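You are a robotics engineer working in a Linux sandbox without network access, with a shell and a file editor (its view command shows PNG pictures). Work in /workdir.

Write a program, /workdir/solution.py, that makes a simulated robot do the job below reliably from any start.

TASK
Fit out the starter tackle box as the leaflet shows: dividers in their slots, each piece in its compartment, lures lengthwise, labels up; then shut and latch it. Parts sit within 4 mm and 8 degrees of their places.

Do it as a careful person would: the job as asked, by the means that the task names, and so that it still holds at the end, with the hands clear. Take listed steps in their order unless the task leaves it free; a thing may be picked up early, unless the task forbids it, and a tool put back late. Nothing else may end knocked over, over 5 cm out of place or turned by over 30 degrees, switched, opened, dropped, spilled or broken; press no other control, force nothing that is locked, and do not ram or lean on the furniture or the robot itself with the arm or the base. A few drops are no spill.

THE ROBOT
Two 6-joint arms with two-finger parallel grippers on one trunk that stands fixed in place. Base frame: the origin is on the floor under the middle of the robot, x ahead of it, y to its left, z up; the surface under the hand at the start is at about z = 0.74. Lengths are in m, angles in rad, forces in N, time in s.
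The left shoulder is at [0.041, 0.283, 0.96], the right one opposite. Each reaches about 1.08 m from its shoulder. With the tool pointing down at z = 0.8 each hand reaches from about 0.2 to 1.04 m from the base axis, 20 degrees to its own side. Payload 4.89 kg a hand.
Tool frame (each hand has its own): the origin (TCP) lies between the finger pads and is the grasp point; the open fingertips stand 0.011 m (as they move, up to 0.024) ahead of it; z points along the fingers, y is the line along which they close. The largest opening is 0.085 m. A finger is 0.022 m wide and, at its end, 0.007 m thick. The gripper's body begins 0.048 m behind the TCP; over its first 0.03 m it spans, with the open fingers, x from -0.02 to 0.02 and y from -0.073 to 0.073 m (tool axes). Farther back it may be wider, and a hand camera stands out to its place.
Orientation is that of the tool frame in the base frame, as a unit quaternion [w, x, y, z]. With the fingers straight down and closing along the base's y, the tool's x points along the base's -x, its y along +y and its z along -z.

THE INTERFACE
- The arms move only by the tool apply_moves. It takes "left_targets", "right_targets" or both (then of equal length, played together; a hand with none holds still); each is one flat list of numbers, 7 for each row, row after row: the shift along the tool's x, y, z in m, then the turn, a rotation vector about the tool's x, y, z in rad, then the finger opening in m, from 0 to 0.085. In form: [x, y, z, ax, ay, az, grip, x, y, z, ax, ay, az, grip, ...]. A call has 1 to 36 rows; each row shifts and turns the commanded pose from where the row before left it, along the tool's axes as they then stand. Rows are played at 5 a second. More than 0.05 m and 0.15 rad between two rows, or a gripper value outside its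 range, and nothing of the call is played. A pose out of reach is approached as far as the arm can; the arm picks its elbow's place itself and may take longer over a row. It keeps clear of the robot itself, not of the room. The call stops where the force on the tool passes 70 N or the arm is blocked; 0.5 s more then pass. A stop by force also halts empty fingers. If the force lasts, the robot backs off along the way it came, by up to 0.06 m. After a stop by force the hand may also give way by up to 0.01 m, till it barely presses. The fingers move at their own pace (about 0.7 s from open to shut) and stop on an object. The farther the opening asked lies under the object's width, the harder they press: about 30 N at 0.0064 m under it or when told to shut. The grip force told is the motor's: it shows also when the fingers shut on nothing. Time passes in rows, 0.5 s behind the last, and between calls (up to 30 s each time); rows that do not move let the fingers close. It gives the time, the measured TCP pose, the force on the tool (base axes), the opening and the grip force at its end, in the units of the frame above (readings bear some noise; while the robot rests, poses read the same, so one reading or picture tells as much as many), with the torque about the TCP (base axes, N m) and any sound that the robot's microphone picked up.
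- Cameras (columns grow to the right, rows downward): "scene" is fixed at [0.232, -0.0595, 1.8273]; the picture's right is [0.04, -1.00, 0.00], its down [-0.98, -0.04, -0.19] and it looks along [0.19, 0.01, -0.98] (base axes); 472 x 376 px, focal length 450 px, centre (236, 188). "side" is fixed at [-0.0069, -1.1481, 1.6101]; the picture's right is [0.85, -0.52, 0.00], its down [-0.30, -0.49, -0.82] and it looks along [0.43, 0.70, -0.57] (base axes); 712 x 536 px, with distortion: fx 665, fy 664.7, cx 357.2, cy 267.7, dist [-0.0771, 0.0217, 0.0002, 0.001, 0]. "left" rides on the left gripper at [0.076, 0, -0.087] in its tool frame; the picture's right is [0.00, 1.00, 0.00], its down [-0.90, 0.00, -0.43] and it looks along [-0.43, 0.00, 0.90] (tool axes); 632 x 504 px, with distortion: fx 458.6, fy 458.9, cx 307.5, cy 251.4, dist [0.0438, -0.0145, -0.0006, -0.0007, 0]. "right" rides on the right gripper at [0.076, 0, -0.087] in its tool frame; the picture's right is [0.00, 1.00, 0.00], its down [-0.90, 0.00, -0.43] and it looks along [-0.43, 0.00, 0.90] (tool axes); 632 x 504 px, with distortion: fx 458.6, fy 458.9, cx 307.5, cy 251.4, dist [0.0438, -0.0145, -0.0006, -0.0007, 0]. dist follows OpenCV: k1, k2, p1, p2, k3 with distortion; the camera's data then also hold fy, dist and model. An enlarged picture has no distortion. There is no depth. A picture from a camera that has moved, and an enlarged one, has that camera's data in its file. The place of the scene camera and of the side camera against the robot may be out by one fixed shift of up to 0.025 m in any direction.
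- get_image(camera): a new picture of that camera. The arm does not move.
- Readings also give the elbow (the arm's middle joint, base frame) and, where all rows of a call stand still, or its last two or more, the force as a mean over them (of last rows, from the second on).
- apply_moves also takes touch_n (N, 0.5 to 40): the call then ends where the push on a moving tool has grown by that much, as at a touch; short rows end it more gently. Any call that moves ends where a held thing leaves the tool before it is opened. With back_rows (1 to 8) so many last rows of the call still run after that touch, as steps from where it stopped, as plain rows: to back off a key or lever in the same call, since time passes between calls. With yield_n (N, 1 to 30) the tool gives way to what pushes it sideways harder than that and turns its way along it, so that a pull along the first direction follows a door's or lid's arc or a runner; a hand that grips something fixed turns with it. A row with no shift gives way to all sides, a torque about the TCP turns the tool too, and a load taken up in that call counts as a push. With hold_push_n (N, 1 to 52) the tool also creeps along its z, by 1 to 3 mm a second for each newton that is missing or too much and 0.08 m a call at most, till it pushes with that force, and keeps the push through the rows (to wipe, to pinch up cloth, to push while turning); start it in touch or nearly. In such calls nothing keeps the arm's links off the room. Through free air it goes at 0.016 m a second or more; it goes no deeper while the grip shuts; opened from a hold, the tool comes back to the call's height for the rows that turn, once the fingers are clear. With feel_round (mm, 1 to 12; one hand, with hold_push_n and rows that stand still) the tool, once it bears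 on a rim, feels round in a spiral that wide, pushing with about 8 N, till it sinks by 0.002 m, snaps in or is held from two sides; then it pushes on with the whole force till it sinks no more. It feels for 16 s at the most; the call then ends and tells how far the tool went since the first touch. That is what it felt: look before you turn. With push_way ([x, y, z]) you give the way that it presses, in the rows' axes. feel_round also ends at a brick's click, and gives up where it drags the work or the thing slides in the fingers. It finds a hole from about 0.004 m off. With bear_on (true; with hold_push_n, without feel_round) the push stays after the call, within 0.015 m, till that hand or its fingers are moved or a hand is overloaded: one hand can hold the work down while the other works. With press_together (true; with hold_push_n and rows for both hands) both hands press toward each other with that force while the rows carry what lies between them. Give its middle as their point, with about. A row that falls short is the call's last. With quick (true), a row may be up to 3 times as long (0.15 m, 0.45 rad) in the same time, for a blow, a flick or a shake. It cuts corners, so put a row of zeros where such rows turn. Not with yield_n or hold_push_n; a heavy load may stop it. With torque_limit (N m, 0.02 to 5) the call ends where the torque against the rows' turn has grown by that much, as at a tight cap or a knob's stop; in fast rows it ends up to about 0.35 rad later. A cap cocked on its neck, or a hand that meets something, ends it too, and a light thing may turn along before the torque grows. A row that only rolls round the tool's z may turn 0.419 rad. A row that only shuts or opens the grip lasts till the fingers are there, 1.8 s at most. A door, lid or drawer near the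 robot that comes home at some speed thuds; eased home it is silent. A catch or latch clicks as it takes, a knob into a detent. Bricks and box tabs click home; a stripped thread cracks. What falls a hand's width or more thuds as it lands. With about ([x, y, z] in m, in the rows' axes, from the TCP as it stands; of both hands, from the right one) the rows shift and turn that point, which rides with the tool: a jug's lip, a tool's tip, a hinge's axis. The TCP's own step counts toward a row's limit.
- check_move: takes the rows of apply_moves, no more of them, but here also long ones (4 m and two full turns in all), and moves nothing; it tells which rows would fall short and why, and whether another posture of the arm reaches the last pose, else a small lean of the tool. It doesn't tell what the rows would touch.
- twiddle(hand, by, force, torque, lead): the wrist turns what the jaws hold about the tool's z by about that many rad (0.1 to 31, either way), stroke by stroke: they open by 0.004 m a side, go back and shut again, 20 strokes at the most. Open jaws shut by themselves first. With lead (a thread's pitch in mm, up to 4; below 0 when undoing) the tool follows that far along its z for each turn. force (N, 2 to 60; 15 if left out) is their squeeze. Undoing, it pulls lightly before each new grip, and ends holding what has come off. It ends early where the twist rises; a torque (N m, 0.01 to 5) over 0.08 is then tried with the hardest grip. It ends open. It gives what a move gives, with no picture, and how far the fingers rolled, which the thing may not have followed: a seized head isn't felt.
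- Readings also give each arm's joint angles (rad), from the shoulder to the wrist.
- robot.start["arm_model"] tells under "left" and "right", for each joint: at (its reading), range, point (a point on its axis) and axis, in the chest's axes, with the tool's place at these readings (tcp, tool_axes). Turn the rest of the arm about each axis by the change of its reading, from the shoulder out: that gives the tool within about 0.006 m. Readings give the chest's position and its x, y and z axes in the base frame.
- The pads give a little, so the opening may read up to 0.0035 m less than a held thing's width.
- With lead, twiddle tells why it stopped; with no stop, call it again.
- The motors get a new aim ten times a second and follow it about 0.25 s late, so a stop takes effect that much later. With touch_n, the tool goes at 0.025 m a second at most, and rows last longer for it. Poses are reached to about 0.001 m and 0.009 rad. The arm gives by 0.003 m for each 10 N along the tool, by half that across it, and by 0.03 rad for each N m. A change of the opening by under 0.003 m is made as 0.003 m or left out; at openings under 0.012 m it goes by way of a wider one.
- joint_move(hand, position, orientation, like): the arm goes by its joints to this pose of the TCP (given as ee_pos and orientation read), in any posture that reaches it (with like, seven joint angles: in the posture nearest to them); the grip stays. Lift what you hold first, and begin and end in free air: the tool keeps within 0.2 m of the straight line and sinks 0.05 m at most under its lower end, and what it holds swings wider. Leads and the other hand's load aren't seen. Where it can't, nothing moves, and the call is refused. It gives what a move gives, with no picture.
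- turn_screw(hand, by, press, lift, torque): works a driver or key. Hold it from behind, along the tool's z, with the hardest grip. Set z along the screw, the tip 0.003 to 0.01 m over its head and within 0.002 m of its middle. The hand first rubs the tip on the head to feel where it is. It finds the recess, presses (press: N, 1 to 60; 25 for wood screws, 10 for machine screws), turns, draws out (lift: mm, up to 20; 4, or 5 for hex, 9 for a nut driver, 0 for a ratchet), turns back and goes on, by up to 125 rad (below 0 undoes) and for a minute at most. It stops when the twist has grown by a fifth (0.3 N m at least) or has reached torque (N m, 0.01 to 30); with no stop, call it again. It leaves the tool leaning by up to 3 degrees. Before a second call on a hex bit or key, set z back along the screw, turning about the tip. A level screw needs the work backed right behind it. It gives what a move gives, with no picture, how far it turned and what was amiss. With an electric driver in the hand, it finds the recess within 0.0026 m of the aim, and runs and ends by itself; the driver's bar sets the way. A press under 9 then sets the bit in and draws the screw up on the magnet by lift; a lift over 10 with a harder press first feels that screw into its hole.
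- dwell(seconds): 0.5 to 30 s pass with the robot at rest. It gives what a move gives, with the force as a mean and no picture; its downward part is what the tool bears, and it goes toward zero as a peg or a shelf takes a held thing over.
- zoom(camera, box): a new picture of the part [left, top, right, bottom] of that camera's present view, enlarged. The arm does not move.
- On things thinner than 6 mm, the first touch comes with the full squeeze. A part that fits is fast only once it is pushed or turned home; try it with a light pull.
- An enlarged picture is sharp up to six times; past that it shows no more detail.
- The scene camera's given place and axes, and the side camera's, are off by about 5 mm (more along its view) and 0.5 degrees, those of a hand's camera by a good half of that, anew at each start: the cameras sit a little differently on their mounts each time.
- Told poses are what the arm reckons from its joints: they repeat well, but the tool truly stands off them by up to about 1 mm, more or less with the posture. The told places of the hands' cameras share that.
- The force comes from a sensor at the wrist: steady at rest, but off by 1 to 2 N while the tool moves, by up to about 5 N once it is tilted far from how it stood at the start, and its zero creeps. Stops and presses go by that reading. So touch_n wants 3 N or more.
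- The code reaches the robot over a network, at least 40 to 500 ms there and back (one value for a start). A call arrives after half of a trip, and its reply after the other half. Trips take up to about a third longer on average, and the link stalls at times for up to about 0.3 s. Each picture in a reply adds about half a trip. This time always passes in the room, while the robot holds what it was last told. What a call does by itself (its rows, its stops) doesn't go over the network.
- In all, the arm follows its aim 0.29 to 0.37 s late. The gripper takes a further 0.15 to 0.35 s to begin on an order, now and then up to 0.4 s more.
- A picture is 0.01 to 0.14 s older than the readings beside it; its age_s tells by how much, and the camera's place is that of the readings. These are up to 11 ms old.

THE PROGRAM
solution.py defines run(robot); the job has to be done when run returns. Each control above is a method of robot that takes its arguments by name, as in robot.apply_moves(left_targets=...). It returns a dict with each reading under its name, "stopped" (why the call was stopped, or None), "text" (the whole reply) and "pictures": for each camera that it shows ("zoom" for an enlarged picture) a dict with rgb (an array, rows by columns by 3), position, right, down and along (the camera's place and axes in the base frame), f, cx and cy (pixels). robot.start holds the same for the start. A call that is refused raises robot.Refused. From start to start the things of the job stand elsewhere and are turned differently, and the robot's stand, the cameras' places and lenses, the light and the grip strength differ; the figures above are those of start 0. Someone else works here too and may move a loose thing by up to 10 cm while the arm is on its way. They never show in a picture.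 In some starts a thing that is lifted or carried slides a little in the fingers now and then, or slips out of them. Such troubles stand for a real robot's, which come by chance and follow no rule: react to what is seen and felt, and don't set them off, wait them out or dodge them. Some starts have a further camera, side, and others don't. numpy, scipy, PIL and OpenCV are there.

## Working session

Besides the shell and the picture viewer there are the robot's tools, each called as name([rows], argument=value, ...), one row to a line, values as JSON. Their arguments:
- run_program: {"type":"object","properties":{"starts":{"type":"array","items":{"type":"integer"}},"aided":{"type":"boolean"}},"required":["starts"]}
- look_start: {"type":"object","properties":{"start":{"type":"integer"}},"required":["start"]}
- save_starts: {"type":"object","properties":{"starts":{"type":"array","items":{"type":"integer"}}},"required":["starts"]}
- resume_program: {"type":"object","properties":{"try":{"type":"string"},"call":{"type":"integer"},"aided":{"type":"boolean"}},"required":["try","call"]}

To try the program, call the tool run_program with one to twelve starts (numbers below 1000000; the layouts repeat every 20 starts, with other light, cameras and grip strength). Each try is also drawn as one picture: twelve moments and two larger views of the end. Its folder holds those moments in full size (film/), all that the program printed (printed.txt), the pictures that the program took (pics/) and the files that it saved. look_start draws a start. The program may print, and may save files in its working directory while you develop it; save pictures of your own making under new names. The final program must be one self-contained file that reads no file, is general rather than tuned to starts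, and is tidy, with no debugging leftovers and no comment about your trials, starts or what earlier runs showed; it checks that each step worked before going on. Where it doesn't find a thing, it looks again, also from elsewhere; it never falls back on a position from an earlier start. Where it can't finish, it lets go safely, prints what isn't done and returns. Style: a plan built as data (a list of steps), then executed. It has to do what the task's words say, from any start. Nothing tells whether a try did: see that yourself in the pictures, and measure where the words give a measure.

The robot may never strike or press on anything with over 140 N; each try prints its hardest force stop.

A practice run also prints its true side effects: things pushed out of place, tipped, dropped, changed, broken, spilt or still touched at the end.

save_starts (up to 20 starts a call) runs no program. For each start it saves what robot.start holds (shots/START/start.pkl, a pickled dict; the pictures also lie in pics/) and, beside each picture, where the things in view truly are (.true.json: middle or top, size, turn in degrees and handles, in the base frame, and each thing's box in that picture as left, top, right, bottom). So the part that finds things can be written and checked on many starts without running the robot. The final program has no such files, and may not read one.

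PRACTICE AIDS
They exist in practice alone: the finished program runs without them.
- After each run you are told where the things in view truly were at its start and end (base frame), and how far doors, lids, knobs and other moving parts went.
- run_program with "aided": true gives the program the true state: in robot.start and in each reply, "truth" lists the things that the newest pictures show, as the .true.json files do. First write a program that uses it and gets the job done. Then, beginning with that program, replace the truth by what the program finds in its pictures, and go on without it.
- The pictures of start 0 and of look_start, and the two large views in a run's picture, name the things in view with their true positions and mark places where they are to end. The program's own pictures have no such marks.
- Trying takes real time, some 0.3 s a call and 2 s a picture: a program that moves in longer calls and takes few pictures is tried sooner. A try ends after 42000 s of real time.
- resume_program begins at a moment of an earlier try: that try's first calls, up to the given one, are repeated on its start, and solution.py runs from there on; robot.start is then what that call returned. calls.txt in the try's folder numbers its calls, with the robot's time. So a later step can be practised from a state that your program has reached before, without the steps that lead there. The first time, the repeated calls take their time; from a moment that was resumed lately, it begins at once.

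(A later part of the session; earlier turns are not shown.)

```bash
cd /workdir; cat src/00_head.py src/20_picture.py src/26_close.py
```

```text
"""Fit out the starter tackle box as its leaflet shows, then shut and latch it.

The job is the list PLAN at the end of the file. Everything is found with the
hand cameras, which are calibrated on the box before the work begins.

A tool pose is six numbers: x, y, z, lean about the base's x and y, and yaw.
Box axes: u to the right, v from the latch to the hinge, z up from the table.
"""
from collections import namedtuple
from itertools import cycle, product

import cv2
import numpy as np
from scipy import ndimage
from scipy.optimize import least_squares
from scipy.spatial.transform import Rotation

HANDS = ("left", "right")
TABLE = 0.74
TABLE_DEPTH = 0.69
ALL_ROUND = np.arange(12) * np.pi / 6

# The box.
BOX_HALF = np.array([0.1125, 0.093])
RIM, FLOOR, WALL = 0.040, 0.004, 0.003
CHANNELS = {"front": -0.061, "middle": 0.0, "back": 0.061}
SLOTS = {1: -0.05475, 2: -0.01825, 3: 0.01825, 4: 0.05475}
HINGE = np.array([0.094, 0.042])
TAB_LENGTH, TAB_U = 0.199, 0.070
LID_OPEN = np.radians(136)
LATCH_HINGE = np.array([-0.096, 0.014])

# The leaflet on its stand, and the coloured marks on it (colour, depth behind
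# the foot edge, offset to the left of its middle, height).
LEAFLET_WIDTH, LEAFLET_HEIGHT, LEAFLET_LEAN = 0.42, 0.305, np.radians(30)
LEAFLET_MARKS = (("blue", 0.113, 0.157, 0.201), ("pink", 0.077, 0.158, 0.137),
                 ("purple", 0.040, 0.139, 0.075), ("red", 0.077, 0.080, 0.138),
                 ("green", 0.077, -0.015, 0.137), ("yellow", 0.040, -0.041, 0.075))

# The rack of dividers, and a wooden bar that is only in the way.
RACK_HALF, RACK_PITCH, RACK_TOP, RACK_FLOOR = np.array([0.102, 0.035]), 0.034, 0.016, 0.005
BAR_HALF = np.array([0.060, 0.0175])

# The parts. A lure's width includes its hooks, and `hold` is how far toward its head the
# fingers take it so that they miss the ribs of unused slots. A tin's label bears a `ring`.
# `relief` is how much it counts that the part is lighter than what lies round it.
Part = namedtuple("Part", "kind colours length width height hold ring relief", defaults=[0.0] * 3)
PIECES = {
    "leader spool": Part("tin", ("blue",), 0.044, 0.044, 0.018, ring=0.0154),
    "bead jar": Part("tin", ("pink",), 0.042, 0.042, 0.029, ring=0.0144),
    "hook tin": Part("tin", ("yellow",), 0.042, 0.042, 0.020, ring=0.0162),
    "green crankbait": Part("lure", ("green",), 0.073, 0.0275, 0.016, hold=0.0055),
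    "purple crankbait": Part("lure", ("purple",), 0.073, 0.0275, 0.016, hold=-0.0055),
    "split shot tin": Part("tin", ("dark",), 0.042, 0.042, 0.020, ring=0.0162),
    "popper": Part("lure", ("white",), 0.092, 0.0256, 0.019),
    "bobber": Part("ball", ("red", "white"), 0.030, 0.030, 0.030),
    "sinker": Part("ball", ("dark",), 0.025, 0.025, 0.025),
}
DIVIDER = Part("divider", ("orange",), 0.057, 0.002, 0.035)
# A divider whose face is turned up may glare.
GLARING = DIVIDER._replace(colours=("orange", "salmon"))
LID = Part("lid", ("white",), *2 * BOX_HALF, 0.004)
DIVIDERS = [f"divider {number}" for number in range(1, 7)]
PARTS = {**PIECES, **dict.fromkeys(DIVIDERS, DIVIDER)}

# A lure's body, by the lure's length: places along it and half widths there, in mm.
LURE_BODIES = {0.073: ((-36.5, -33, -23, -10, 3, 18, 25.5, 28.5), (1.2, 2.7, 5, 8, 10.5, 9.5, 5.5, 2.5)),
               0.092: ((-46, -41, -20, 8, 27, 44, 46), (1.3, 2.9, 6.3, 9.7, 9.3, 8, 7))}
LURE_AXIS = 0.0035

# Ranges of hue (degrees), saturation and lightness, with the table's colour as the standard.
COLOURS = {
    "wood": ((45, 80), (0.22, 0.52), (-0.9, 0.6)),
    "rack": ((30, 67), (0.47, 9), (-9, -0.15)),
    "orange": ((32, 68), (0.75, 9), (-9, 9)),
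    "salmon": ((25, 52), (0.60, 0.9), (-0.45, 9)),
    "olive": ((82, 135), (0.15, 0.70), (-9, -0.45)),
    "yellow": ((74, 91), (0.70, 9), (-9, 9)),
    "green": ((91, 145), (0.70, 9), (-1.2, 9)),
    "blue": ((205, 265), (0.18, 9), (-9, 9)),
    "purple": ((280, 322), (0.22, 9), (-9, 9)),
    "pink": ((323, 348), (0.25, 9), (-9, 9)),
    "red": ((352, 385), (0.60, 9), (-9, 9)),
    "dark": ((-999, 999), (-1, 0.19), (-9, -0.20)),
    "white": ((-999, 999), (-1, 0.19), (-0.15, 9)),
    "cream": ((-999, 999), (-1, 0.45), (-0.7, 9)),
}
# Typical tints: log red over green, and log green over blue.
TINTS = {"orange": (0.6, 1.0), "yellow": (0.2, 1.4), "green": (-0.3, 1.1), "blue": (-0.3, -0.6),
         "purple": (0.4, -0.5), "pink": (0.8, -0.4), "red": (1.4, 0.3), "dark": (0.03, 0.0),
         "white": (0.0, 0.0), "cream": (0.1, 0.15), "salmon": (0.6, 0.55)}
NEUTRAL = np.array([-0.15, -0.30])


class Trouble(Exception):
    """A step did not work out as planned."""


# ---------------------------------------------------------------- geometry

def wrap(angle):
    return (angle + np.pi) % (2 * np.pi) - np.pi


def unit(angle):
    return np.stack([np.cos(angle), np.sin(angle)], -1)


def turn(vector):
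    return Rotation.from_rotvec(np.array(vector, float)).as_matrix()


def spin(yaw):
    return turn([0, 0, yaw])


class Frame:
    """A place and a heading on the table, or on something `level` above it. Pitch and
    roll are for things that have fallen over."""

    def __init__(self, x, y, yaw, level=0.0, pitch=0.0, roll=0.0):
        self.xy, self.yaw, self.level = np.array([x, y], float), float(yaw), level
        self.origin = np.array([x, y, TABLE + level])
        self.axes = Rotation.from_euler("ZYX", [yaw, pitch, roll]).as_matrix()

    def world(self, points):
        return self.origin + np.asarray(points, float) @ self.axes.T

    def local(self, points):
        return (np.asarray(points, float) - self.origin) @ self.axes

    def shifted(self, du, dv, dyaw=0.0, up=0.0):
        return Frame(*self.world([du, dv, 0])[:2], self.yaw + dyaw, self.level + up)

    def carried(self, start, end):
        """This frame, moved as the frame `start` is moved to `end`."""
        return frame_of(end.world(start.local(self.origin)), end.axes @ start.axes.T @ self.axes)

    def covers(self, points, half):
        return (abs(self.local(points)[..., :2]) < half).all(-1)

    @property
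    def upright(self):
        return self.axes[2, 2] > 0.9


def frame_of(origin, axes):
    yaw, pitch, roll = Rotation.from_matrix(axes).as_euler("ZYX")
    return Frame(*origin[:2], yaw, origin[2] - TABLE, pitch, roll)


def centre_of(part, frame):
    return frame.world([0, 0, part.height / 2])


def frame_about(part, centre, axes):
    return frame_of(centre - axes[:, 2] * part.height / 2, axes)


def pose(point, yaw, lean=(0.0, 0.0)):
    """Tool pose; the wrist leans toward the level vector `lean`, by its length in rad."""
    return np.array([*point, -lean[1], lean[0], yaw], float)


def tool_axes(poses):
    poses = np.asarray(poses, float)
    zero = np.zeros(poses.shape[:-1])
    lean = turn(np.stack([poses[..., 3], poses[..., 4], zero], -1))
    return lean @ turn(np.stack([zero, zero, poses[..., 5]], -1)) * [-1, 1, -1]


def pose_of(point, axes):
    up = -axes[:, 2]
    tilt = np.arctan2(np.hypot(up[0], up[1]), up[2])
    lean = tilt * unit(np.arctan2(up[1], up[0]))
    level = turn([lean[1], -lean[0], 0]) @ axes
    return pose(point, np.arctan2(-level[1, 0], -level[0, 0]), lean)


def moved(tool, shift):
    return tool + np.r_[shift, 0, 0, 0]


def backed(tool, distance):
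    """The pose drawn back along its fingers."""
    return moved(tool, -distance * tool_axes(tool)[:, 2])


def finger_tip(opening):
    """How far the fingertips stand ahead of the TCP."""
    return 0.0237 - 0.0127 * (opening / 0.085) ** 2.8


def between(waypoints, step=0.048, swing=0.145):
    """Poses along straight lines through the waypoints, the first one left out."""
    poses = []
    for a, b in zip(waypoints, waypoints[1:]):
        size = max(np.linalg.norm((b - a)[:3]) / step, np.linalg.norm((b - a)[3:]) / swing)
        count = int(np.ceil(size - 1e-6))
        poses += [a + (b - a) * k / count for k in range(1, count + 1)]
    return np.array(poses or [waypoints[-1]])


# ---------------------------------------------------------------- pictures

class Picture:
    """A hand camera's picture. `fix` corrects the camera's told place: a shift and a
    turn in its own axes. The hand itself and what it holds are masked out; `hides`
    may be set to a function that tells which other points are out of sight."""

    def __init__(self, data, tool, opening, fix, load, table):
        self.tool, self.hides = tool, None
        self.told = np.array(data["position"]), np.c_[data["right"], data["down"], data["along"]]
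        self.lens = np.array(data.get("dist", np.zeros(5)), float)
        self.focal = np.array([data["f"], data.get("fy", data["f"])])
        self.middle = np.array([data["cx"], data["cy"]])
        self.logs = np.log(cv2.GaussianBlur(data["rgb"].astype(np.float32), (0, 0), 0.7) + 6)
        self.correct(np.zeros(6))
        self.free = np.ones(self.logs.shape[:2], np.float32)
        self.hide(np.r_[finger_outline(opening), load])
        self.correct(fix)
        self.table = table_colour(self.logs[::4, ::4][self.free[::4, ::4] > 0], table)

    def correct(self, fix):
        self.position = self.told[0] + self.told[1] @ fix[:3]
        self.axes = self.told[1] @ turn(fix[3:])

    def hide(self, balls):
        for ball in placed(balls, self.tool[None])[0]:
            depth = (ball[:3] - self.position) @ self.axes[:, 2]
            if depth > 0.03:
                u, v = self.project(ball[:3])
                radius = 1.15 * self.focal[0] * ball[3] / depth
                cv2.circle(self.free, (int(u), int(v)), int(radius) + 2, 0, -1)

    def cover(self, block, margin):
        """Masks out what a block hides."""
        lattice = np.array(list(product(np.linspace(-1, 1, 9), repeat=3)))
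        points = block.centre + (lattice * (block.half + margin)) @ block.axes.T
        points = points[(points - self.position) @ self.axes[:, 2] > 0.02]
        if len(points):
            hull = cv2.convexHull(np.round(self.project(points)).astype(np.int32))
            cv2.fillConvexPoly(self.free, hull, 0)

    def project(self, points):
        seen = (np.asarray(points) - self.position) @ self.axes
        x, y = np.moveaxis(seen[..., :2] / np.maximum(seen[..., 2:], 1e-3), -1, 0)
        k1, k2, p1, p2, k3 = self.lens
        r = np.minimum(x * x + y * y, 1.5)
        gain = 1 + r * (k1 + r * (k2 + r * k3))
        bent = np.stack([x * gain + 2 * p1 * x * y + p2 * (r + 2 * x * x),
                         y * gain + 2 * p2 * x * y + p1 * (r + 2 * y * y)], -1)
        return self.middle + self.focal * bent

    def rays(self, pixels):
        matrix = np.array([[self.focal[0], 0, self.middle[0]], [0, self.focal[1], self.middle[1]],
                           [0, 0, 1]])
        flat = cv2.undistortPoints(np.array(pixels, float).reshape(-1, 1, 2), matrix, self.lens)
        return np.c_[flat[:, 0], np.ones(len(flat))] @ self.axes.T

    def slide(self, points, z):
        """Where the lines of sight through the points cross the level z."""
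        sight = np.asarray(points) - self.position
        return self.position + sight * ((z - self.position[2]) / sight[..., 2])[..., None]

    def sample(self, points):
        """Log colours at the points, and whether each one is in view."""
        pixels = self.project(points).astype(np.float32)
        shape = pixels.shape[:-1]
        pixels = np.resize(pixels, (-(-pixels.size // 1024), 512, 2))
        colours = cv2.remap(self.logs, pixels, None, cv2.INTER_LINEAR, borderMode=cv2.BORDER_REPLICATE)
        free = cv2.remap(self.free, pixels, None, cv2.INTER_LINEAR)
        count = int(np.prod(shape))
        free = free.ravel()[:count].reshape(shape) > 0.99
        return (colours.reshape(-1, 3)[:count].reshape(*shape, 3),
                free & ~self.hides(self, points) if self.hides else free)

    def tints(self, points):
        """Tint and lightness at the points, and whether each one is in view."""
        colours, free = self.sample(points)
        colours = colours - self.table
        return -np.diff(colours, axis=-1) - NEUTRAL, colours.mean(-1), free

    def tones(self, points):
        """Hue, saturation and lightness at the points, and whether each one is in view."""
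        tint, light, free = self.tints(points)
        a, b = np.moveaxis(tint, -1, 0)
        return (np.degrees(np.arctan2(b, a)), np.hypot(a, b), light), free


def table_colour(logs, usual=None):
    """The log colour of the wood among the pixels; `usual` is how it looked before."""
    tint, light = -np.diff(logs, axis=1), logs.mean(1)
    warm, yellow = tint.T
    if usual is None:
        wood = (warm + yellow > 0.4) & (warm > 0.1) & (warm < 0.5) & (yellow < 0.8)
    else:
        wood = np.linalg.norm(tint + np.diff(usual), axis=1) < 0.09
    wood &= light > np.percentile(light, 95) - 0.7
    if wood.mean() < 0.08:
        return np.median(logs, 0) if usual is None else usual
    return np.median(logs[wood], 0)


def likeness(tones, *colours):
    """From 0 to 1, how well the tones fit one of the named colours."""
    best = 0.0
    for ranges in (COLOURS[colour] for colour in colours):
        middle = np.mean(ranges[0])
        values = ((tones[0] - middle + 180) % 360 - 180 + middle, *tones[1:])
        fit = 1.0
        for value, (low, high), soft in zip(values, ranges, (8, 0.08, 0.2)):
            fit = fit * np.clip(0.5 + np.minimum(value - low, high - value) / soft, 0, 1)
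        best = np.maximum(best, fit)
    return best.astype(np.float32)


def finger_outline(opening):
    """Balls that hide the fingers from the hand's own camera."""
    half, tip = opening / 2, finger_tip(opening)
    balls = [(x, s * (half + 0.004), tip - z, 0.0065) for s in (-1, 1)
             for x in (-0.008, 0, 0.008) for z in np.arange(0.003, 0.04, 0.005)]
    balls += [(0.004, s * (half + y), tip - z, 0.011) for s in (-1, 1)
              for y, z in ((0.007, 0.028), (0.010, 0.040), (0.022, 0.044), (0.028, 0.054))]
    return np.array(balls)


def grid(half_u, half_v, step, z):
    """Points of a level raster; the first index runs along u, the second along v."""
    u, v = (np.arange(-round(half / step), round(half / step) + 1) * step
            for half in (half_u, half_v))
    return np.stack(np.broadcast_arrays(u[:, None], v[None], z), -1)


def peak_offset(values, index):
    """Where between the samples a peak lies."""
    a, b, c = values[index - 1:index + 2]
    return 0.5 * (a - c) / min(a - 2 * b + c, -1e-9)


# ---------------------------------------------------------------- fitting a part closely

# The least rating, and the least share of its colour, by which a part is recognised.
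LEAST_FIT = {"tin": (0.3, 0.2), "lure": (0.45, 0.4), "ball": (0.25, 0.3), "divider": (0.4, 0.65)}
# A search in all six ways that a pose can be off.
LOOSE = np.array([0.006] * 3 + [0.2] * 3)


def circle(radius, count=24):
    return radius * unit(np.arange(count) * 2 * np.pi / count)


def surface(part):
    """Points on a part's outside (a lure's without its hooks and lip), in its own frame."""
    half = np.array([part.length, part.width, part.height]) / 2
    if part.kind == "divider":
        points = np.array(list(product((-1, 1), repeat=3))) * half
    elif part.kind == "tin":
        points = np.array([[x, y, z] for x, y in circle(half[0]) for z in (-half[2], half[2])])
    elif part.kind == "ball":
        points = half * [[x, y, np.sin(up)] for up in np.linspace(-1.5, 1.5, 21) for x, y in circle(np.cos(up))]
    else:
        places, radii = np.array(LURE_BODIES[part.length]) / 1000
        points = np.array([[x, y + LURE_AXIS, z * half[2] / radii.max()]
                           for x, radius in zip(places, radii) for y, z in circle(radius, 16)])
    return points + [0, 0, half[2]]


def silhouette(picture, points, count=56):
    """Evenly spread points of a convex body's outline, and the outward directions there."""
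    pixels = picture.project(points).astype(np.float32)
    corners = cv2.convexHull(pixels, returnPoints=False).ravel()
    corners = np.r_[corners, corners[0]]
    run = np.r_[0, np.cumsum(np.linalg.norm(np.diff(pixels[corners], axis=0), axis=1))]
    spots = (np.arange(count) + 0.5) * run[-1] / count
    outline = np.stack([np.interp(spots, run, points[corners, axis]) for axis in range(3)], -1)
    sides = np.diff(points[corners], axis=0)[np.clip(np.searchsorted(run, spots) - 1, 0, len(run) - 2)]
    outward = np.cross(sides, outline - picture.position)
    return outline, outward / (np.linalg.norm(outward, axis=1, keepdims=True) + 1e-12)


def displaced(points, centre, changes):
    """The points under each of several shifts and turns about the centre."""
    spun = np.einsum("nij,...j->n...i", turn(changes[:, 3:]), points - centre)
    return centre + spun + changes[:, :3].reshape(-1, *[1] * (points.ndim - 1), 3)


def changed(part, frame, change):
    return frame_about(part, centre_of(part, frame) + change[:3], turn(change[3:]) @ frame.axes)


def seen_mean(values, free, least=0.6):
    """The mean over what is in view, lowered if that is less than the share `least`."""
    return (values * free).sum(-1) / np.maximum(free.sum(-1), least * free.shape[-1])


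def colour_step(picture, part, inner, outer):
    """How clearly the part's colour ends between pairs of points (1 is clear), and
    whether both are in view."""
    tint, light, free = picture.tints(np.stack([inner, outer]))
    off = np.min([np.linalg.norm(tint - TINTS[colour], axis=-1) for colour in part.colours], axis=0)
    step = (off[1] - off[0]) / (off[1] + off[0] + 0.15) + part.relief * (light[0] - light[1])
    return step / (0.4 + part.relief / 2), free.all(0)


def rate_outline(picture, part, frame, changes, reach):
    """For each change of the pose, from -1 to 1: does the part's colour end at its outline?"""
    outline, outward = silhouette(picture, frame.world(surface(part)))
    inner, outer = (displaced(outline + out * outward, centre_of(part, frame), changes)
                    for out in (-min(reach, 0.4 * part.width), reach))
    step, free = colour_step(picture, part, inner, outer)
    return seen_mean(np.clip(step, -1, 1), free)


def rate_label(picture, part, frame, changes, _):
    """For each change of the pose, from -1 to 1: does the label's ring show?"""
    probes = frame.world([np.c_[circle(part.ring + more, 40), np.full(40, part.height)]
                          for more in (0, -0.0011, 0.0011)])
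    _, light, free = picture.tints(displaced(probes, centre_of(part, frame), changes))
    light = -light if "yellow" in part.colours else light
    return seen_mean(np.clip((light[:, 0] - light[:, 1:].max(1)) / 0.25, -0.3, 1), free.all(1))


def rate_border(picture, part, frame, changes, reach):
    """For each change of the pose, from -1 to 1: does the lid's white border show?"""
    corners = np.array([[-1, 1], [-1, -1], [1, -1], [1, 1]]) * (BOX_HALF - 0.002)
    corners = frame.world(np.c_[corners, np.full(4, 0.75 * part.height)])
    sides = np.repeat(np.diff(corners, axis=0), 16, axis=0)
    border = np.repeat(corners[:3], 16, axis=0) + sides * np.tile(np.linspace(0.03, 0.97, 16), 3)[:, None]
    across = np.cross(sides, border - picture.position)
    across *= (0.003 + reach) / np.linalg.norm(across, axis=1, keepdims=True)
    probes = border + np.array([0, -1, 1])[:, None, None] * across
    tint, light, free = picture.tints(displaced(probes, centre_of(part, frame), changes))
    white = light - np.linalg.norm(tint, axis=-1)
    rating = np.clip((white[:, 0] - np.maximum(white[:, 1:].max(1), -0.9)) / 0.25, -0.3, 1)
    return seen_mean(rating, free.all(1), 0.25)


def fit_part(pictures, part, frame, spread, rate=rate_outline):
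    """The pose near `frame` that fits the pictures best, and its rating. `spread` bounds
    the search: shifts along and turns about the base's axes."""
    chance, spread = np.random.default_rng(0), np.array(spread, float)
    for count in (2500, 600, 400, 300, 200, 200):
        changes = chance.uniform(-1, 1, (count, 6)) * spread
        changes[0] = 0
        reach = np.clip(0.4 * spread[0], 0.0008, 0.003)
        ratings = np.mean([rate(picture, part, frame, changes, reach) for picture in pictures], axis=0)
        best = changes[np.argsort(-ratings)[:1 if count > 200 else 4]].mean(0)
        frame = changed(part, frame, best)
        spread /= 2.2
    return frame, ratings.max()


def polish(pictures, part, frame, spread):
    """Brings a part's outline onto the nearest edges of its colour, by least squares."""
    spread = np.array(spread, float)
    for reach in (0.003, 0.002, 0.0012, 0.0012):
        offsets, slopes, wanted = np.linspace(-reach, reach, 31), [], []
        for picture in pictures:
            outline, outward = silhouette(picture, frame.world(surface(part)), 100)
            probes = outline + offsets[:, None, None] * outward
            step, free = colour_step(picture, part, probes - 0.0006 * outward, probes + 0.0006 * outward)
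            peak = np.maximum(step - 0.6 * step.max(0), 0) + 1e-9
            weight = np.clip(2 * step.max(0) - 0.5, 0, 1) * free.all(0) / 4e-4
            slopes.append(np.c_[outward, np.cross(outline - centre_of(part, frame), outward)] * weight[:, None])
            wanted.append(offsets @ peak / peak.sum(0) * weight)
        slopes, wanted = np.concatenate(slopes) * spread, np.concatenate(wanted)
        fit = least_squares(lambda share: np.r_[slopes @ share - wanted, share], np.zeros(6), loss="cauchy")
        frame = changed(part, frame, fit.x * spread)
    return frame


def rating_of(pictures, part, frame):
    return np.mean([rate_outline(picture, part, frame, np.zeros((1, 6)), 0.001) for picture in pictures])


def reversed_lure(frame):
    """The pose of a lure whose body lies on the same line with its head the other way."""
    return frame.shifted(0, 2 * LURE_AXIS, np.pi)


def colour_share(picture, part, frame):
    """How much of what shows of the part has its colour."""
    centre = centre_of(part, frame)
    outline, _ = silhouette(picture, frame.world(surface(part)))
    tones, free = picture.tones(np.concatenate([centre + (outline - centre) * k for k in (0.5, 0.7)]))
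    return seen_mean(likeness(tones, *part.colours), free)


def fit_upright(pictures, part, frame, reach):
    """Fits a part that stands or lies the right way up: its pose and the rating."""
    spread = [reach, reach, 0, 0, 0, {"lure": 25 * reach, "divider": 12 * reach}.get(part.kind, 0)]
    starts = [frame, reversed_lure(frame)] if part.kind == "lure" else [frame]
    rate = rate_label if part.kind == "tin" else rate_outline
    return max((fit_part(pictures, part, start, spread, rate) for start in starts), key=lambda fit: fit[1])


def shaded(part):
    """How a piece looks on the box's dark floor, where orange dividers tint what is white."""
    return part._replace(colours=("cream",) if part.colours == ("white",) else part.colours, relief=0.8)


def recognise(pictures, part, frame, reach):
    """The pose of a part that is the right way up within reach of `frame`, else None."""
    frame, rating = fit_upright(pictures, part, frame, reach)
    share = np.mean([colour_share(picture, part, frame) for picture in pictures])
    least_rating, least_share = LEAST_FIT[part.kind]
    return frame if rating > least_rating and share > least_share else None


def carve(pictures, part, place):
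    """The biggest lump of space round a place that has the part's colour from all sides."""
    points = np.stack([place.world(grid(0.09, 0.09, 0.002, z - place.level)) for z in np.arange(0, 0.08, 0.002)])
    views = [picture.tones(points) for picture in pictures]
    against = sum((1 - likeness(tones, *part.colours)) * free for tones, free in views)
    lumps, _ = ndimage.label((against < 0.5) & (sum(free * 1 for _, free in views) > 1))
    return points[lumps == 1 + np.bincount(lumps.ravel(), minlength=2)[1:].argmax()]


def fit_divider(pictures, lump, level):
    """A divider's pose however it lies, from the lump that shows it; else None. Most
    likely it lies flat on what is under it, which is `level` over the table."""
    centre, axes = lump.mean(0), np.linalg.eigh(np.cov(lump.T))[1][:, [2, 0, 1]]
    axes *= np.linalg.det(axes)
    flat = spin(np.arctan2(axes[1, 0], axes[0, 0])) @ turn([np.pi / 2, 0, 0])
    starts = [(centre, axes @ turn([roll, 0, 0]), LOOSE, 0.0) for roll in ALL_ROUND[:6]]
    starts.append((np.r_[centre[:2], TABLE + level + DIVIDER.width / 2], flat, LOOSE * [1, 1, 0, 0, 0, 1], 0.08))
    best = (0.0, None)
    for centre, axes, spread, favour in starts:
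        frame, _ = fit_part(pictures, GLARING, frame_about(DIVIDER, centre, axes), 2 * spread)
        frame = polish(pictures, GLARING, polish(pictures, GLARING, frame, spread), spread)
        rating, centre = rating_of(pictures, GLARING, frame) + favour, centre_of(DIVIDER, frame)
        if rating > max(best[0], 0.5 + favour) and centre[2] > TABLE + level - 0.003:
            axes = frame.axes * ([1, 1, 1] if frame.axes[2, 2] > 0 else [-1, 1, -1])
            best = rating, frame_about(DIVIDER, centre, axes if axes[2, 1] > 0 else axes * [-1, -1, 1])
    return best[1]


def slot_error(picture, place):
    """How far beside its slot a divider shows."""
    points = grid(0.022, 0.014, 0.0005, DIVIDER.height / 2).swapaxes(0, 1)
    tones, free = picture.tones(place.world(points))
    lines = seen_mean(likeness(tones, *GLARING.colours), free, 0.25) > 0.4
    return abs(points[lines, 0, 1].mean()) if lines.any() else np.inf


def lid_frame(box, angle):
    centre = box.world(lid_point(angle, 0, HINGE[0]))
    return frame_about(LID, centre, box.axes @ turn([-angle, 0, 0]))


def lid_rating(picture, box, angle):
    """How well the lid shows at about that angle."""
    spread = [0.004, 0.004, 0.004, 0.04, 0.04, 0.04]
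    return fit_part([picture], LID, lid_frame(box, angle), spread, rate_border)[1]


def fit_shut_box(picture, box, reach):
    """The shut box's pose from its lid, else None."""
    lid, rating = fit_part([picture], LID, lid_frame(box, 0.0), [reach, reach, 0, 0, 0, 4 * reach], rate_border)
    return Frame(*lid.xy, lid.yaw) if rating > 0.6 else None


def shows(picture, colour, points):
    """The share of the points that have the colour."""
    tones, free = picture.tones(points)
    return seen_mean(likeness(tones, colour), free)


def is_latched(picture, box):
    hook, flap = (box.world(grid(0.02, 0.001, 0.001, z).reshape(-1, 3) + [0, v, 0])
                  for v, z in ((-0.091, 0.047), (-0.119, 0.018)))
    return shows(picture, "orange", hook) > 0.5 > shows(picture, "orange", flap)
```

```bash
cd /workdir; cat src/35_poses.py src/40_bench.py
```

```text
# ---------------------------------------------------------------- where the hands go

Fork = namedtuple("Fork", "hand side flip low high")
Grasp = namedtuple("Grasp", "name hand turn lean crosswise fork lid", defaults=[False, None, LID_OPEN])

HOVER = 0.07
MEETING = np.array([0.52, 0.0, 1.06])
LEANS = (0, 0.15, -0.15, 0.35, -0.35)
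PARK = {hand: pose(np.array([0.40, -0.47, 1.10]) * mirror(hand), 0) for hand in HANDS}
# Views of the table: x, y for the left hand, y for the right hand, and lean.
SURVEY = ((0.44, 0.36, -0.40, 0.33), (0.60, 0.36, -0.40, 0.15),
          (0.62, 0.24, -0.30, -0.2), (0.60, 0.12, -0.17, 0.15), (0.44, 0.12, -0.17, 0.33))
SURVEY_HEIGHT = 1.20
# How far the wrist may lean toward the latch and toward the hinge while it guides the lid.
FORK_LEANS = ((-0.78, 0.3), (-0.78, 0.0), (-0.65, 0.0), (-0.65, -0.15), (-0.5, -0.15),
              (-0.4, -0.3), (-0.2, 0.0), (0.0, 0.0))


def tip_height(part, lean=0.0):
    """How far over a part's foot the fingertips hold it. The fingers do not fit
    into a compartment beside a tin, so tins are held by their top."""
    return {"divider": 0.020, "tin": part.height - 0.006, "ball": part.height / 2 - 0.005,
            "lure": max(0.003, 0.002 + 0.011 * abs(lean)), "plate": -0.003, "wheel": part.height / 2 - 0.005}[part.kind]


def open_width(part):
    return part.width + {"divider": 0.016, "lure": 0.022, "plate": 0.009}.get(part.kind, 0.016)


def release_width(part):
    """Tins drop straightest from fingers that open wide; beside a lure there is no room."""
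    return part.width + {"tin": 0.025, "ball": 0.007, "lure": 0.0022}.get(part.kind, 0.012)


def as_it_lies(part, frame, crosswise=False):
    """A part that has fallen over is picked like an upright one of another shape. Gives
    that part and its frame, or the two that were given. A divider that lies flat is
    pinched by its ends, or else crosswise."""
    x, y, z = frame.axes.T
    if part is DIVIDER and y[2] > 0.5:
        kind, axes = "plate", np.c_[x, -z, y] if crosswise else np.c_[z, x, y]
    elif part.kind == "tin" and z[2] < -0.7:
        kind, axes = "tin", np.c_[-x, y, -z]
    elif part.kind == "tin" and z[2] < 0.7:
        kind, axes = "wheel", np.c_[y, z, x]
    else:
        return part, frame
    length, width, height = abs(axes.T @ frame.axes) @ [part.length, part.width, part.height]
    fallen = part._replace(kind=kind, length=length, width=width, height=height)
    return fallen, frame_about(fallen, centre_of(part, frame), axes)


def grasp_turns(part):
    return ALL_ROUND if part.kind in ("tin", "ball") else (0, np.pi)


def grasp_pose(part, frame, turn_by, lean):
    """The tool pose that holds a part, turned against it by `turn_by` and leaning along its x."""
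    axes = frame.axes @ tool_axes(pose([0, 0, 0], turn_by, lean * unit(turn_by)))
    return backed(pose_of(frame.world([part.hold, 0, tip_height(part, lean)]), axes), finger_tip(part.width))


def place_turns(part, turn_by, lean):
    """The turns against its place with which a part can be put there. Beside a lure the
    fingers must not lean toward the ribs."""
    if part.kind == "lure":
        toward_head = lean * np.cos(turn_by)
        return [turn_by] if (toward_head * part.hold >= 0 if part.hold else abs(lean) < 0.17) else []
    return {"tin": ALL_ROUND, "ball": (-np.pi / 2, np.pi / 2), "divider": (0, np.pi)}[part.kind]


def drop_height(part, lean):
    """How far over the box's floor the fingers have to let a part go."""
    return RIM + 0.0015 + 0.011 * abs(lean) - FLOOR - tip_height(part) if part.kind == "tin" else 0.0


def load_shape(part, frame, tool):
    """Balls in the tool frame that cover a held part."""
    radius = {"tin": 0.012, "plate": 0.005}.get(part.kind, part.height / 2)
    reach = np.maximum(np.array([part.length, part.width]) / 2 - 0.7 * radius, 0)
    points = np.array([[x, y, part.height / 2] for x in np.linspace(-1, 1, 7) * reach[0]
                       for y in np.unique(np.linspace(-1, 1, 3) * reach[1])])
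    return np.c_[(frame.world(points) - tool[:3]) @ tool_axes(tool), np.full(len(points), radius)]


def carried(tool, start, end):
    """The tool pose that takes what the tool holds from one frame to another."""
    return pose_of(end.world(start.local(tool[:3])), end.axes @ start.axes.T @ tool_axes(tool))


def stacked(tool, *rises):
    return np.array([moved(tool, [0, 0, rise]) for rise in rises])


def meeting_frames(part, taker):
    """Poses in mid-air in which a part's top is turned toward the hand that takes it over."""
    side = -mirror(taker)[1] * np.pi / 2
    for tilt, way, yaw in product((0.6, 0.8, 1.0, 1.5), (0, 0.4, -0.4), ALL_ROUND):
        axes = tool_axes(pose([0, 0, 0], yaw, tilt * unit(side + way))) * [-1, 1, -1]
        yield frame_about(part, MEETING, axes)


def fingertip_pose(point, yaw, lean):
    """The pose in which the lowest edge of the shut fingers is at a point's height."""
    return backed(pose(point + [0, 0, 0.011 * abs(lean)], yaw, lean * unit(yaw)), finger_tip(0))


def footprint(name):
    return np.array([PARTS[name].length, PARTS[name].width]) / 2


def part_block(name, frame):
    half = footprint(name)
    return upright_block(name, frame, [*-half, 0], [*half, PARTS[name].height])


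def fork_track(box, fork, angles):
    """Poses and openings that keep a tab of the lid loosely between the fingers. The
    opening changes in jerks, so it stays the same while the lid comes home."""
    poses, openings = [], []
    for angle in angles:
        lean = np.clip(angle - np.pi / 2, fork.low, fork.high)
        slant, widest = (min(abs(value - np.pi / 2 - lean), 1.0) for value in (angle, angle * (angle > 0.35)))
        openings.append(max(0.016, 0.014 * np.tan(widest) + 0.003 / np.cos(widest) + 0.004))
        tab = lid_point(angle, fork.side * TAB_U, TAB_LENGTH - 0.005 / np.cos(slant) - 0.004 * np.sin(slant))
        tool = pose(box.world(tab), box.yaw + fork.flip * np.pi, lean * unit(box.yaw + np.pi / 2))
        poses.append(backed(tool, finger_tip(openings[-1]) - 0.007))
    poses = np.array(poses)
    poses[:, 5] = unwound(fork.hand, poses[0])[5]
    return poses, np.array(openings)


def flap_track(box, hand, u, quarter):
    """Poses in which the shut fingers roll the latch's flap from open to upright."""
    angles = np.radians(np.arange(10, 91, 5))
    cos, sin = np.cos(angles), np.sin(angles)
    outmost = np.maximum(0.032 * cos + 0.0015 * sin, 0.029 * cos + 0.0075 * sin)
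    heights = np.minimum(LATCH_HINGE[1] + 0.032 * sin - 0.0135, 0.034) + finger_tip(0)
    poses = np.array([pose(box.world([u, LATCH_HINGE[0] - out - 0.0125, z]), box.yaw + quarter * np.pi / 2)
                      for out, z in zip(outmost, heights)])
    poses[:, 5] = unwound(hand, poses[0])[5]
    return poses


def backing_pose(box, hand, flip):
    """The open fingers stand behind the box's back wall."""
    point = box.world([0, BOX_HALF[1] + 0.012, 0.022 + finger_tip(0.07)])
    return unwound(hand, pose(point, box.yaw + np.pi / 2 + flip * np.pi))


# ---------------------------------------------------------------- looking

class Bench:
    """What is known of the table, and the ways of looking at it."""

    def __init__(self, robot):
        self.robot, self.arms = robot, Arms(robot)
        self.fix = {hand: np.zeros(6) for hand in HANDS}
        self.wood = dict.fromkeys(HANDS)
        self.table = self.leaflet = self.box = self.rack = self.bar = None
        self.lid, self.fork = LID_OPEN, None
        self.seen, self.last_seen, self.overview = {}, {}, {}

    def blocks(self, *left_out, lid=None):
        """Everything that the arms have to keep clear of."""
        blocks = room_blocks(self.table[0].xy[0] - self.table[1][0]) + leaflet_blocks(self.leaflet)
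        blocks += box_blocks(self.box, self.lid if lid is None else lid)
        blocks += [upright_block("rack", frame, [*-half, 0], [*half, RACK_TOP])
                   for frame, half in ((self.rack, RACK_HALF), (self.bar, BAR_HALF)) if frame]
        blocks += [part_block(name, frame) for name, frame in self.seen.items() if not self.in_box(frame)]
        return [block for block in blocks if block.name not in left_out]

    def in_box(self, frame):
        return bool(self.box.covers(frame.origin, BOX_HALF))

    def in_rack(self, frame):
        return bool(self.rack and self.rack.covers(frame.origin, RACK_HALF))

    def ground(self, frame):
        """How high over the table a thing lies at that place."""
        return RACK_TOP if self.in_rack(frame) else FLOOR if self.in_box(frame) else 0.0

    def place(self, name):
        u, v, yaw = PLACES[name]
        return self.box.shifted(u, v, yaw, FLOOR)

    def lose(self, name, frame):
        self.seen.pop(name, None)
        self.last_seen[name] = frame

    # ------------------------------------------------------------ getting about

    def go(self, hand, goal, *left_out, grip=None, rest=2):
        self.arms.travel(hand, goal, self.blocks(*left_out), grip, rest)

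    def park(self, hand):
        busy = self.fork and self.fork.hand == hand
        if not busy and np.linalg.norm((self.arms.aim[hand] - PARK[hand])[:3]) > 0.02:
            self.go(hand, PARK[hand], rest=0)

    def first_clear(self, hand, poses, *left_out, opening=None):
        """The first of the poses that the hand can get to, if any."""
        blocks = self.blocks(*left_out)
        return next((tool for tool in poses if self.arms.clearance(hand, tool, blocks, opening)[0] > 0.003
                     and self.arms.route(hand, tool, blocks, opening)), None)

    def free_hands(self, point):
        """The hands that don't hold the lid, the nearer one first."""
        hands = [hand for hand in HANDS if not (self.fork and self.fork.hand == hand)]
        return sorted(hands, key=lambda hand: np.linalg.norm(self.arms.aim[hand][:3] - point))

    # ------------------------------------------------------------ taking pictures

    def picture(self, hand):
        arms = self.arms
        return Picture(self.robot.get_image(camera=hand)["pictures"][hand], arms.measured(hand),
                       arms.gap(hand), self.fix[hand], arms.load[hand], self.wood[hand])

    def in_sight(self, point, tool):
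        """Whether the camera sees the point past the leaflet and the open lid."""
        camera = tool[:3] + tool_axes(tool) @ CAMERA_AT
        line = np.c_[point + np.linspace(0.2, 1, 20)[:, None] * (camera - point), np.full(20, 0.015)]
        return all(gap_to_block(line, block) > 0 for block in self.blocks()
                   if block.name == "leaflet" or (block.name == "lid" and self.lid))

    def view(self, point, distance, pitch=0.3, turn_by=0.0, hand=None, yaw=None):
        """A picture of a point from the clear side that is nearest to `turn_by` off `yaw`,
        or else off the hand's own yaw."""
        for hand in [hand] if hand else self.free_hands(point):
            self.park(other_hand(hand))
            grip = None if self.arms.holds(hand) else 0.085
            swings = [way * (turn_by + more) for more in (0, 0.5, 1, 1.6, 2.4, 3.1) for way in (1, -1)]
            heading = self.arms.aim[hand][5] if yaw is None else yaw
            views = (looking_at(point, distance + farther, heading + swing, max(pitch, slant))
                     for farther, slant in ((0, 0), (0.03, 0.45), (0.08, 0.7), (0.1, 0.95)) for swing in swings)
            tool = self.first_clear(hand, (tool for tool in views if self.in_sight(point, tool)), opening=grip)
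            if tool is not None:
                self.go(hand, tool, grip=grip)
                return self.picture(hand)
        raise Trouble("there is no place to look from")

    def views_of(self, point, distance, pitch, yaws):
        return [self.view(point, distance, pitch, yaw=yaw) for yaw in yaws]

    def views_of_table(self):
        """Each hand's pictures of its half of the table."""
        arms, pictures = self.arms, {hand: [] for hand in HANDS}
        for hand in HANDS if self.box else ():
            self.park(hand)
        for x, *sides, lean in SURVEY:
            paths = {}
            for hand, y in zip(HANDS, sides):
                goal = unwound(hand, pose([x, y, SURVEY_HEIGHT], 0, (lean, 0)))
                risen = moved(arms.aim[hand], [0, 0, SURVEY_HEIGHT - arms.aim[hand][2]])
                paths[hand] = between([arms.aim[hand], risen, goal])
            arms.play(paths, dict.fromkeys(HANDS, 0.085), rest=1)
            for hand in HANDS:
                pictures[hand].append(self.picture(hand))
        return pictures

    def views_under_lid(self):
        return self.views_of(self.box.world([0, 0.17, 0]), 0.32, 0.8, self.box.yaw - ALL_ROUND[:7:3])

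    def mask(self, pictures):
        """Masks out the leaflet, the lid, the latch and the dividers that have a known place."""
        hiding = [block for block in self.blocks() if block.name in ("leaflet", "lid", "latch")]
        hiding += [part_block(name, self.seen[name]) for name in DIVIDERS if name in self.seen]
        for picture, block in product(pictures, hiding):
            picture.cover(block, 0.003 if block.name in DIVIDERS else 0.006)
        return pictures

    def hidden(self, picture, points):
        """Which points the rack or the box's walls hide from a picture."""
        def channel(spots):
            return np.round(self.box.local(spots)[..., 1] / CHANNELS["back"] + 2) * self.box.covers(spots, BOX_HALF)

        height = points[..., 2] - TABLE
        behind_rack = self.rack.covers(picture.slide(points, TABLE + RACK_TOP), RACK_HALF - 0.001)
        behind_wall = channel(points) != channel(picture.slide(points, TABLE + RIM))
        return (behind_rack & (height < RACK_TOP - 0.002)) | (behind_wall & (height < RIM))

    def chart(self, pictures):
        """A plan of the table top, to look for things that have no known place."""
        chart = Chart(self.mask(pictures), self.table[0].xy, self.table[1] + 0.03)
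        chart.wanted = self.table[0].covers(chart.points, self.table[1] - 0.01)
        for name, frame in self.seen.items():
            if name in PIECES:
                chart.rule_out(frame, footprint(name) + 0.008)
        return chart

    # ------------------------------------------------------------ the first look round

    def survey(self):
        """Finds the table, the leaflet and the box."""
        self.overview = self.views_of_table()
        self.wood = {hand: np.median([picture.table for picture in self.overview[hand]], 0) for hand in HANDS}
        chart = Chart(sum(self.overview.values(), []), step=0.004)
        (leaflet, leaflet_score), (box, box_score) = find_leaflet(chart), find_box(chart)
        if leaflet_score < 0.2 or box_score < 0.5:
            raise Trouble("the box or its leaflet is not in sight")
        self.table, self.leaflet, self.box = find_table(chart), leaflet, box

    def take_stock(self):
        """Notes where the parts are."""
        pictures = sum(self.overview.values(), [])
        self.note(self.chart(pictures))
        if self.rack is None or len(self.seen) < len(PARTS):
            self.note(self.chart(pictures + self.views_under_lid()))
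        if self.rack is None:
            self.overview = self.views_of_table()
            raise Trouble("the rack is not in sight")

    def note(self, chart):
        """Notes the things that the chart shows and that have no known place yet."""
        if self.rack is None:
            rack, score = find_wooden(chart, RACK_HALF)
            if score > 0.2:
                self.rack = rack
                self.seen.update({name: rack.shifted((k - 2.5) * RACK_PITCH, 0, np.pi / 2, RACK_FLOOR)
                                  for k, name in enumerate(DIVIDERS)})
        for name, part in PIECES.items():
            frame, score = (None, 0) if name in self.seen else find_part(chart, part)
            if score > 0.3:
                showing = [picture for picture in chart.pictures if picture.sample(frame.origin[None])[1][0]]
                if part.kind == "lure" and showing:
                    frame, _ = fit_upright(showing, part, frame, 0.012)
                self.seen[name] = frame
                chart.rule_out(frame, footprint(name) + 0.008)
        if self.rack and self.bar is None:
            chart.rule_out(self.rack, RACK_HALF + 0.04)
            bar, score = find_wooden(chart, BAR_HALF)
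            self.bar = bar if score > 0.3 else None

    def calibrate(self, hand):
        self.park(other_hand(hand))
        views = [pose(self.box.world([*-0.02 * unit(yaw), 0.15]), self.box.yaw + yaw)
                 for yaw in np.arange(4) * np.pi / 2]
        views = sorted((unwound(hand, view) for view in views), key=lambda view: view[5])
        views.insert(2, moved(views[1], spin(views[1][5]) @ [0, 0.05, 0.10]))
        pictures = []
        for view in views:
            view = self.first_clear(hand, [view, moved(view, [0, 0, 0.04])])
            if view is not None:
                self.go(hand, view, grip=0.085)
                pictures.append(self.picture(hand))
        fix, box, agreeing = calibrate(pictures, self.box)
        if agreeing < 0.7:
            self.seek_box(hand)
            raise Trouble(f"the {hand} camera's views of the box do not agree")
        self.fix[hand], self.box = fix, box
        for picture in self.overview[hand]:
            picture.correct(fix)

    # ------------------------------------------------------------ keeping track of box and rack

    def take_along(self, is_inside, start, end):
        """Moves the parts in the box, or in the rack, from one frame to another."""
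        for name, frame in self.seen.items():
            if is_inside(frame):
                self.seen[name] = frame.carried(start, end)

    def move_box(self, box):
        self.take_along(self.in_box, self.box, box)
        self.box = box

    def move_rack(self, rack):
        self.take_along(self.in_rack, self.rack, rack)
        self.rack = rack

    def seek_rack(self):
        """Finds the rack anew in case it has been moved."""
        chart = Chart([self.view(self.rack.origin, 0.46, 0.1)], self.rack.xy, (0.25, 0.25))
        rack, score = find_wooden(chart, RACK_HALF)
        if score > 0.3 and np.linalg.norm(rack.xy - self.rack.xy) > 0.012:
            self.move_rack(rack.shifted(0, 0, np.pi * (np.cos(rack.yaw - self.rack.yaw) < 0)))

    def follow_box(self, picture, reach=0.005):
        """Updates the box's pose from a picture, if that shows it near where it was."""
        box = fit_box(picture, self.box, reach) if self.lid else fit_shut_box(picture, self.box, reach)
        if box:
            self.move_box(box)
        return box is not None

    def seek_box(self, hand):
        """Finds the box roughly after it has been moved."""
        chart = Chart([self.view(self.box.origin, 0.46, 0.1, hand=hand)], self.box.xy, (0.3, 0.3))
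        box, score = find_box(chart, self.box.yaw + np.arange(-1, 1, 0.03))
        if score > 0.5:
            self.move_box(box)

    def check_box(self, hand, reach=0.005):
        """Updates the box's pose, from where the hand is if it can; gives the picture that shows it."""
        picture = self.picture(hand)
        return picture if self.follow_box(picture, reach) else self.look_at_box(hand)

    def look_at_box(self, hand=None):
        """Finds the box anew from above; gives the picture that shows it."""
        for attempt in range(4):
            from_latch = None if self.lid else self.box.yaw + np.pi / 2
            picture = self.view(self.box.world([0, -0.01, 0]), 0.28, 0.3, 0.6 * (attempt % 2), hand, from_latch)
            if self.follow_box(picture, 0.012) and self.follow_box(picture, 0.003):
                return picture
            if attempt == 1:
                self.seek_box(hand)
        raise Trouble("the box does not look as it should")

    # ------------------------------------------------------------ keeping track of the parts

    def locate(self, name, pictures, frame, reach):
        """Notes a part's pose if the pictures show it near `frame`, lying the same way up."""
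        part = PARTS[name]
        if name in PIECES and self.in_box(frame):
            part = shaded(part)
        elif name in DIVIDERS and not frame.upright:
            part = GLARING
        found = recognise(pictures, part, frame, reach)
        if found and name in DIVIDERS and name not in self.last_seen:
            self.move_rack(self.rack.carried(frame, found))
        if found:
            self.seen[name] = found
        return found is not None

    def examine_piece(self, name, frame):
        part, pictures = PARTS[name], []
        for turn_by in (0.0, 1.6, 1.6):
            pictures.append(self.view(centre_of(part, frame), 0.25, 0.1, turn_by))
            if self.in_box(frame):
                self.follow_box(pictures[-1])
            enough = part.kind == "tin" or len(pictures) > 1
            if enough and self.locate(name, pictures[-2:], frame, 0.014):
                return True
        return False

    def examine_divider(self, name, frame):
        """A divider that has been let go of may lie any way, so it is looked at from all round."""
        pitch = 0.3 if self.in_box(frame) else 0.6
        pictures = self.mask(self.views_of(frame.origin, 0.24, pitch, frame.yaw + ALL_ROUND[1::3]))
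        for picture in pictures:
            picture.hides = self.hidden
        lump = carve(pictures, GLARING, frame)
        found = len(lump) > 100 and fit_divider(pictures, lump, self.ground(Frame(*lump.mean(0)[:2], 0)))
        if found:
            self.seen[name] = found
        return bool(found)

    def examine(self, name, frame):
        """Looks at a place closely, from several sides, and notes the part if it is there."""
        self.lose(name, frame)
        return (self.examine_piece if name in PIECES else self.examine_divider)(name, frame)

    def pick_out(self, name, pictures):
        """Examines the likeliest places for a part in the pictures until it is found."""
        chart = self.chart(pictures)
        for _ in range(3):
            frame, score = find_part(chart, PARTS[name])
            if score < 0.25:
                break
            if self.examine(name, Frame(*frame.xy, frame.yaw, self.ground(frame))):
                return True
            chart.rule_out(frame, footprint(name) + 0.008)
        return False
```

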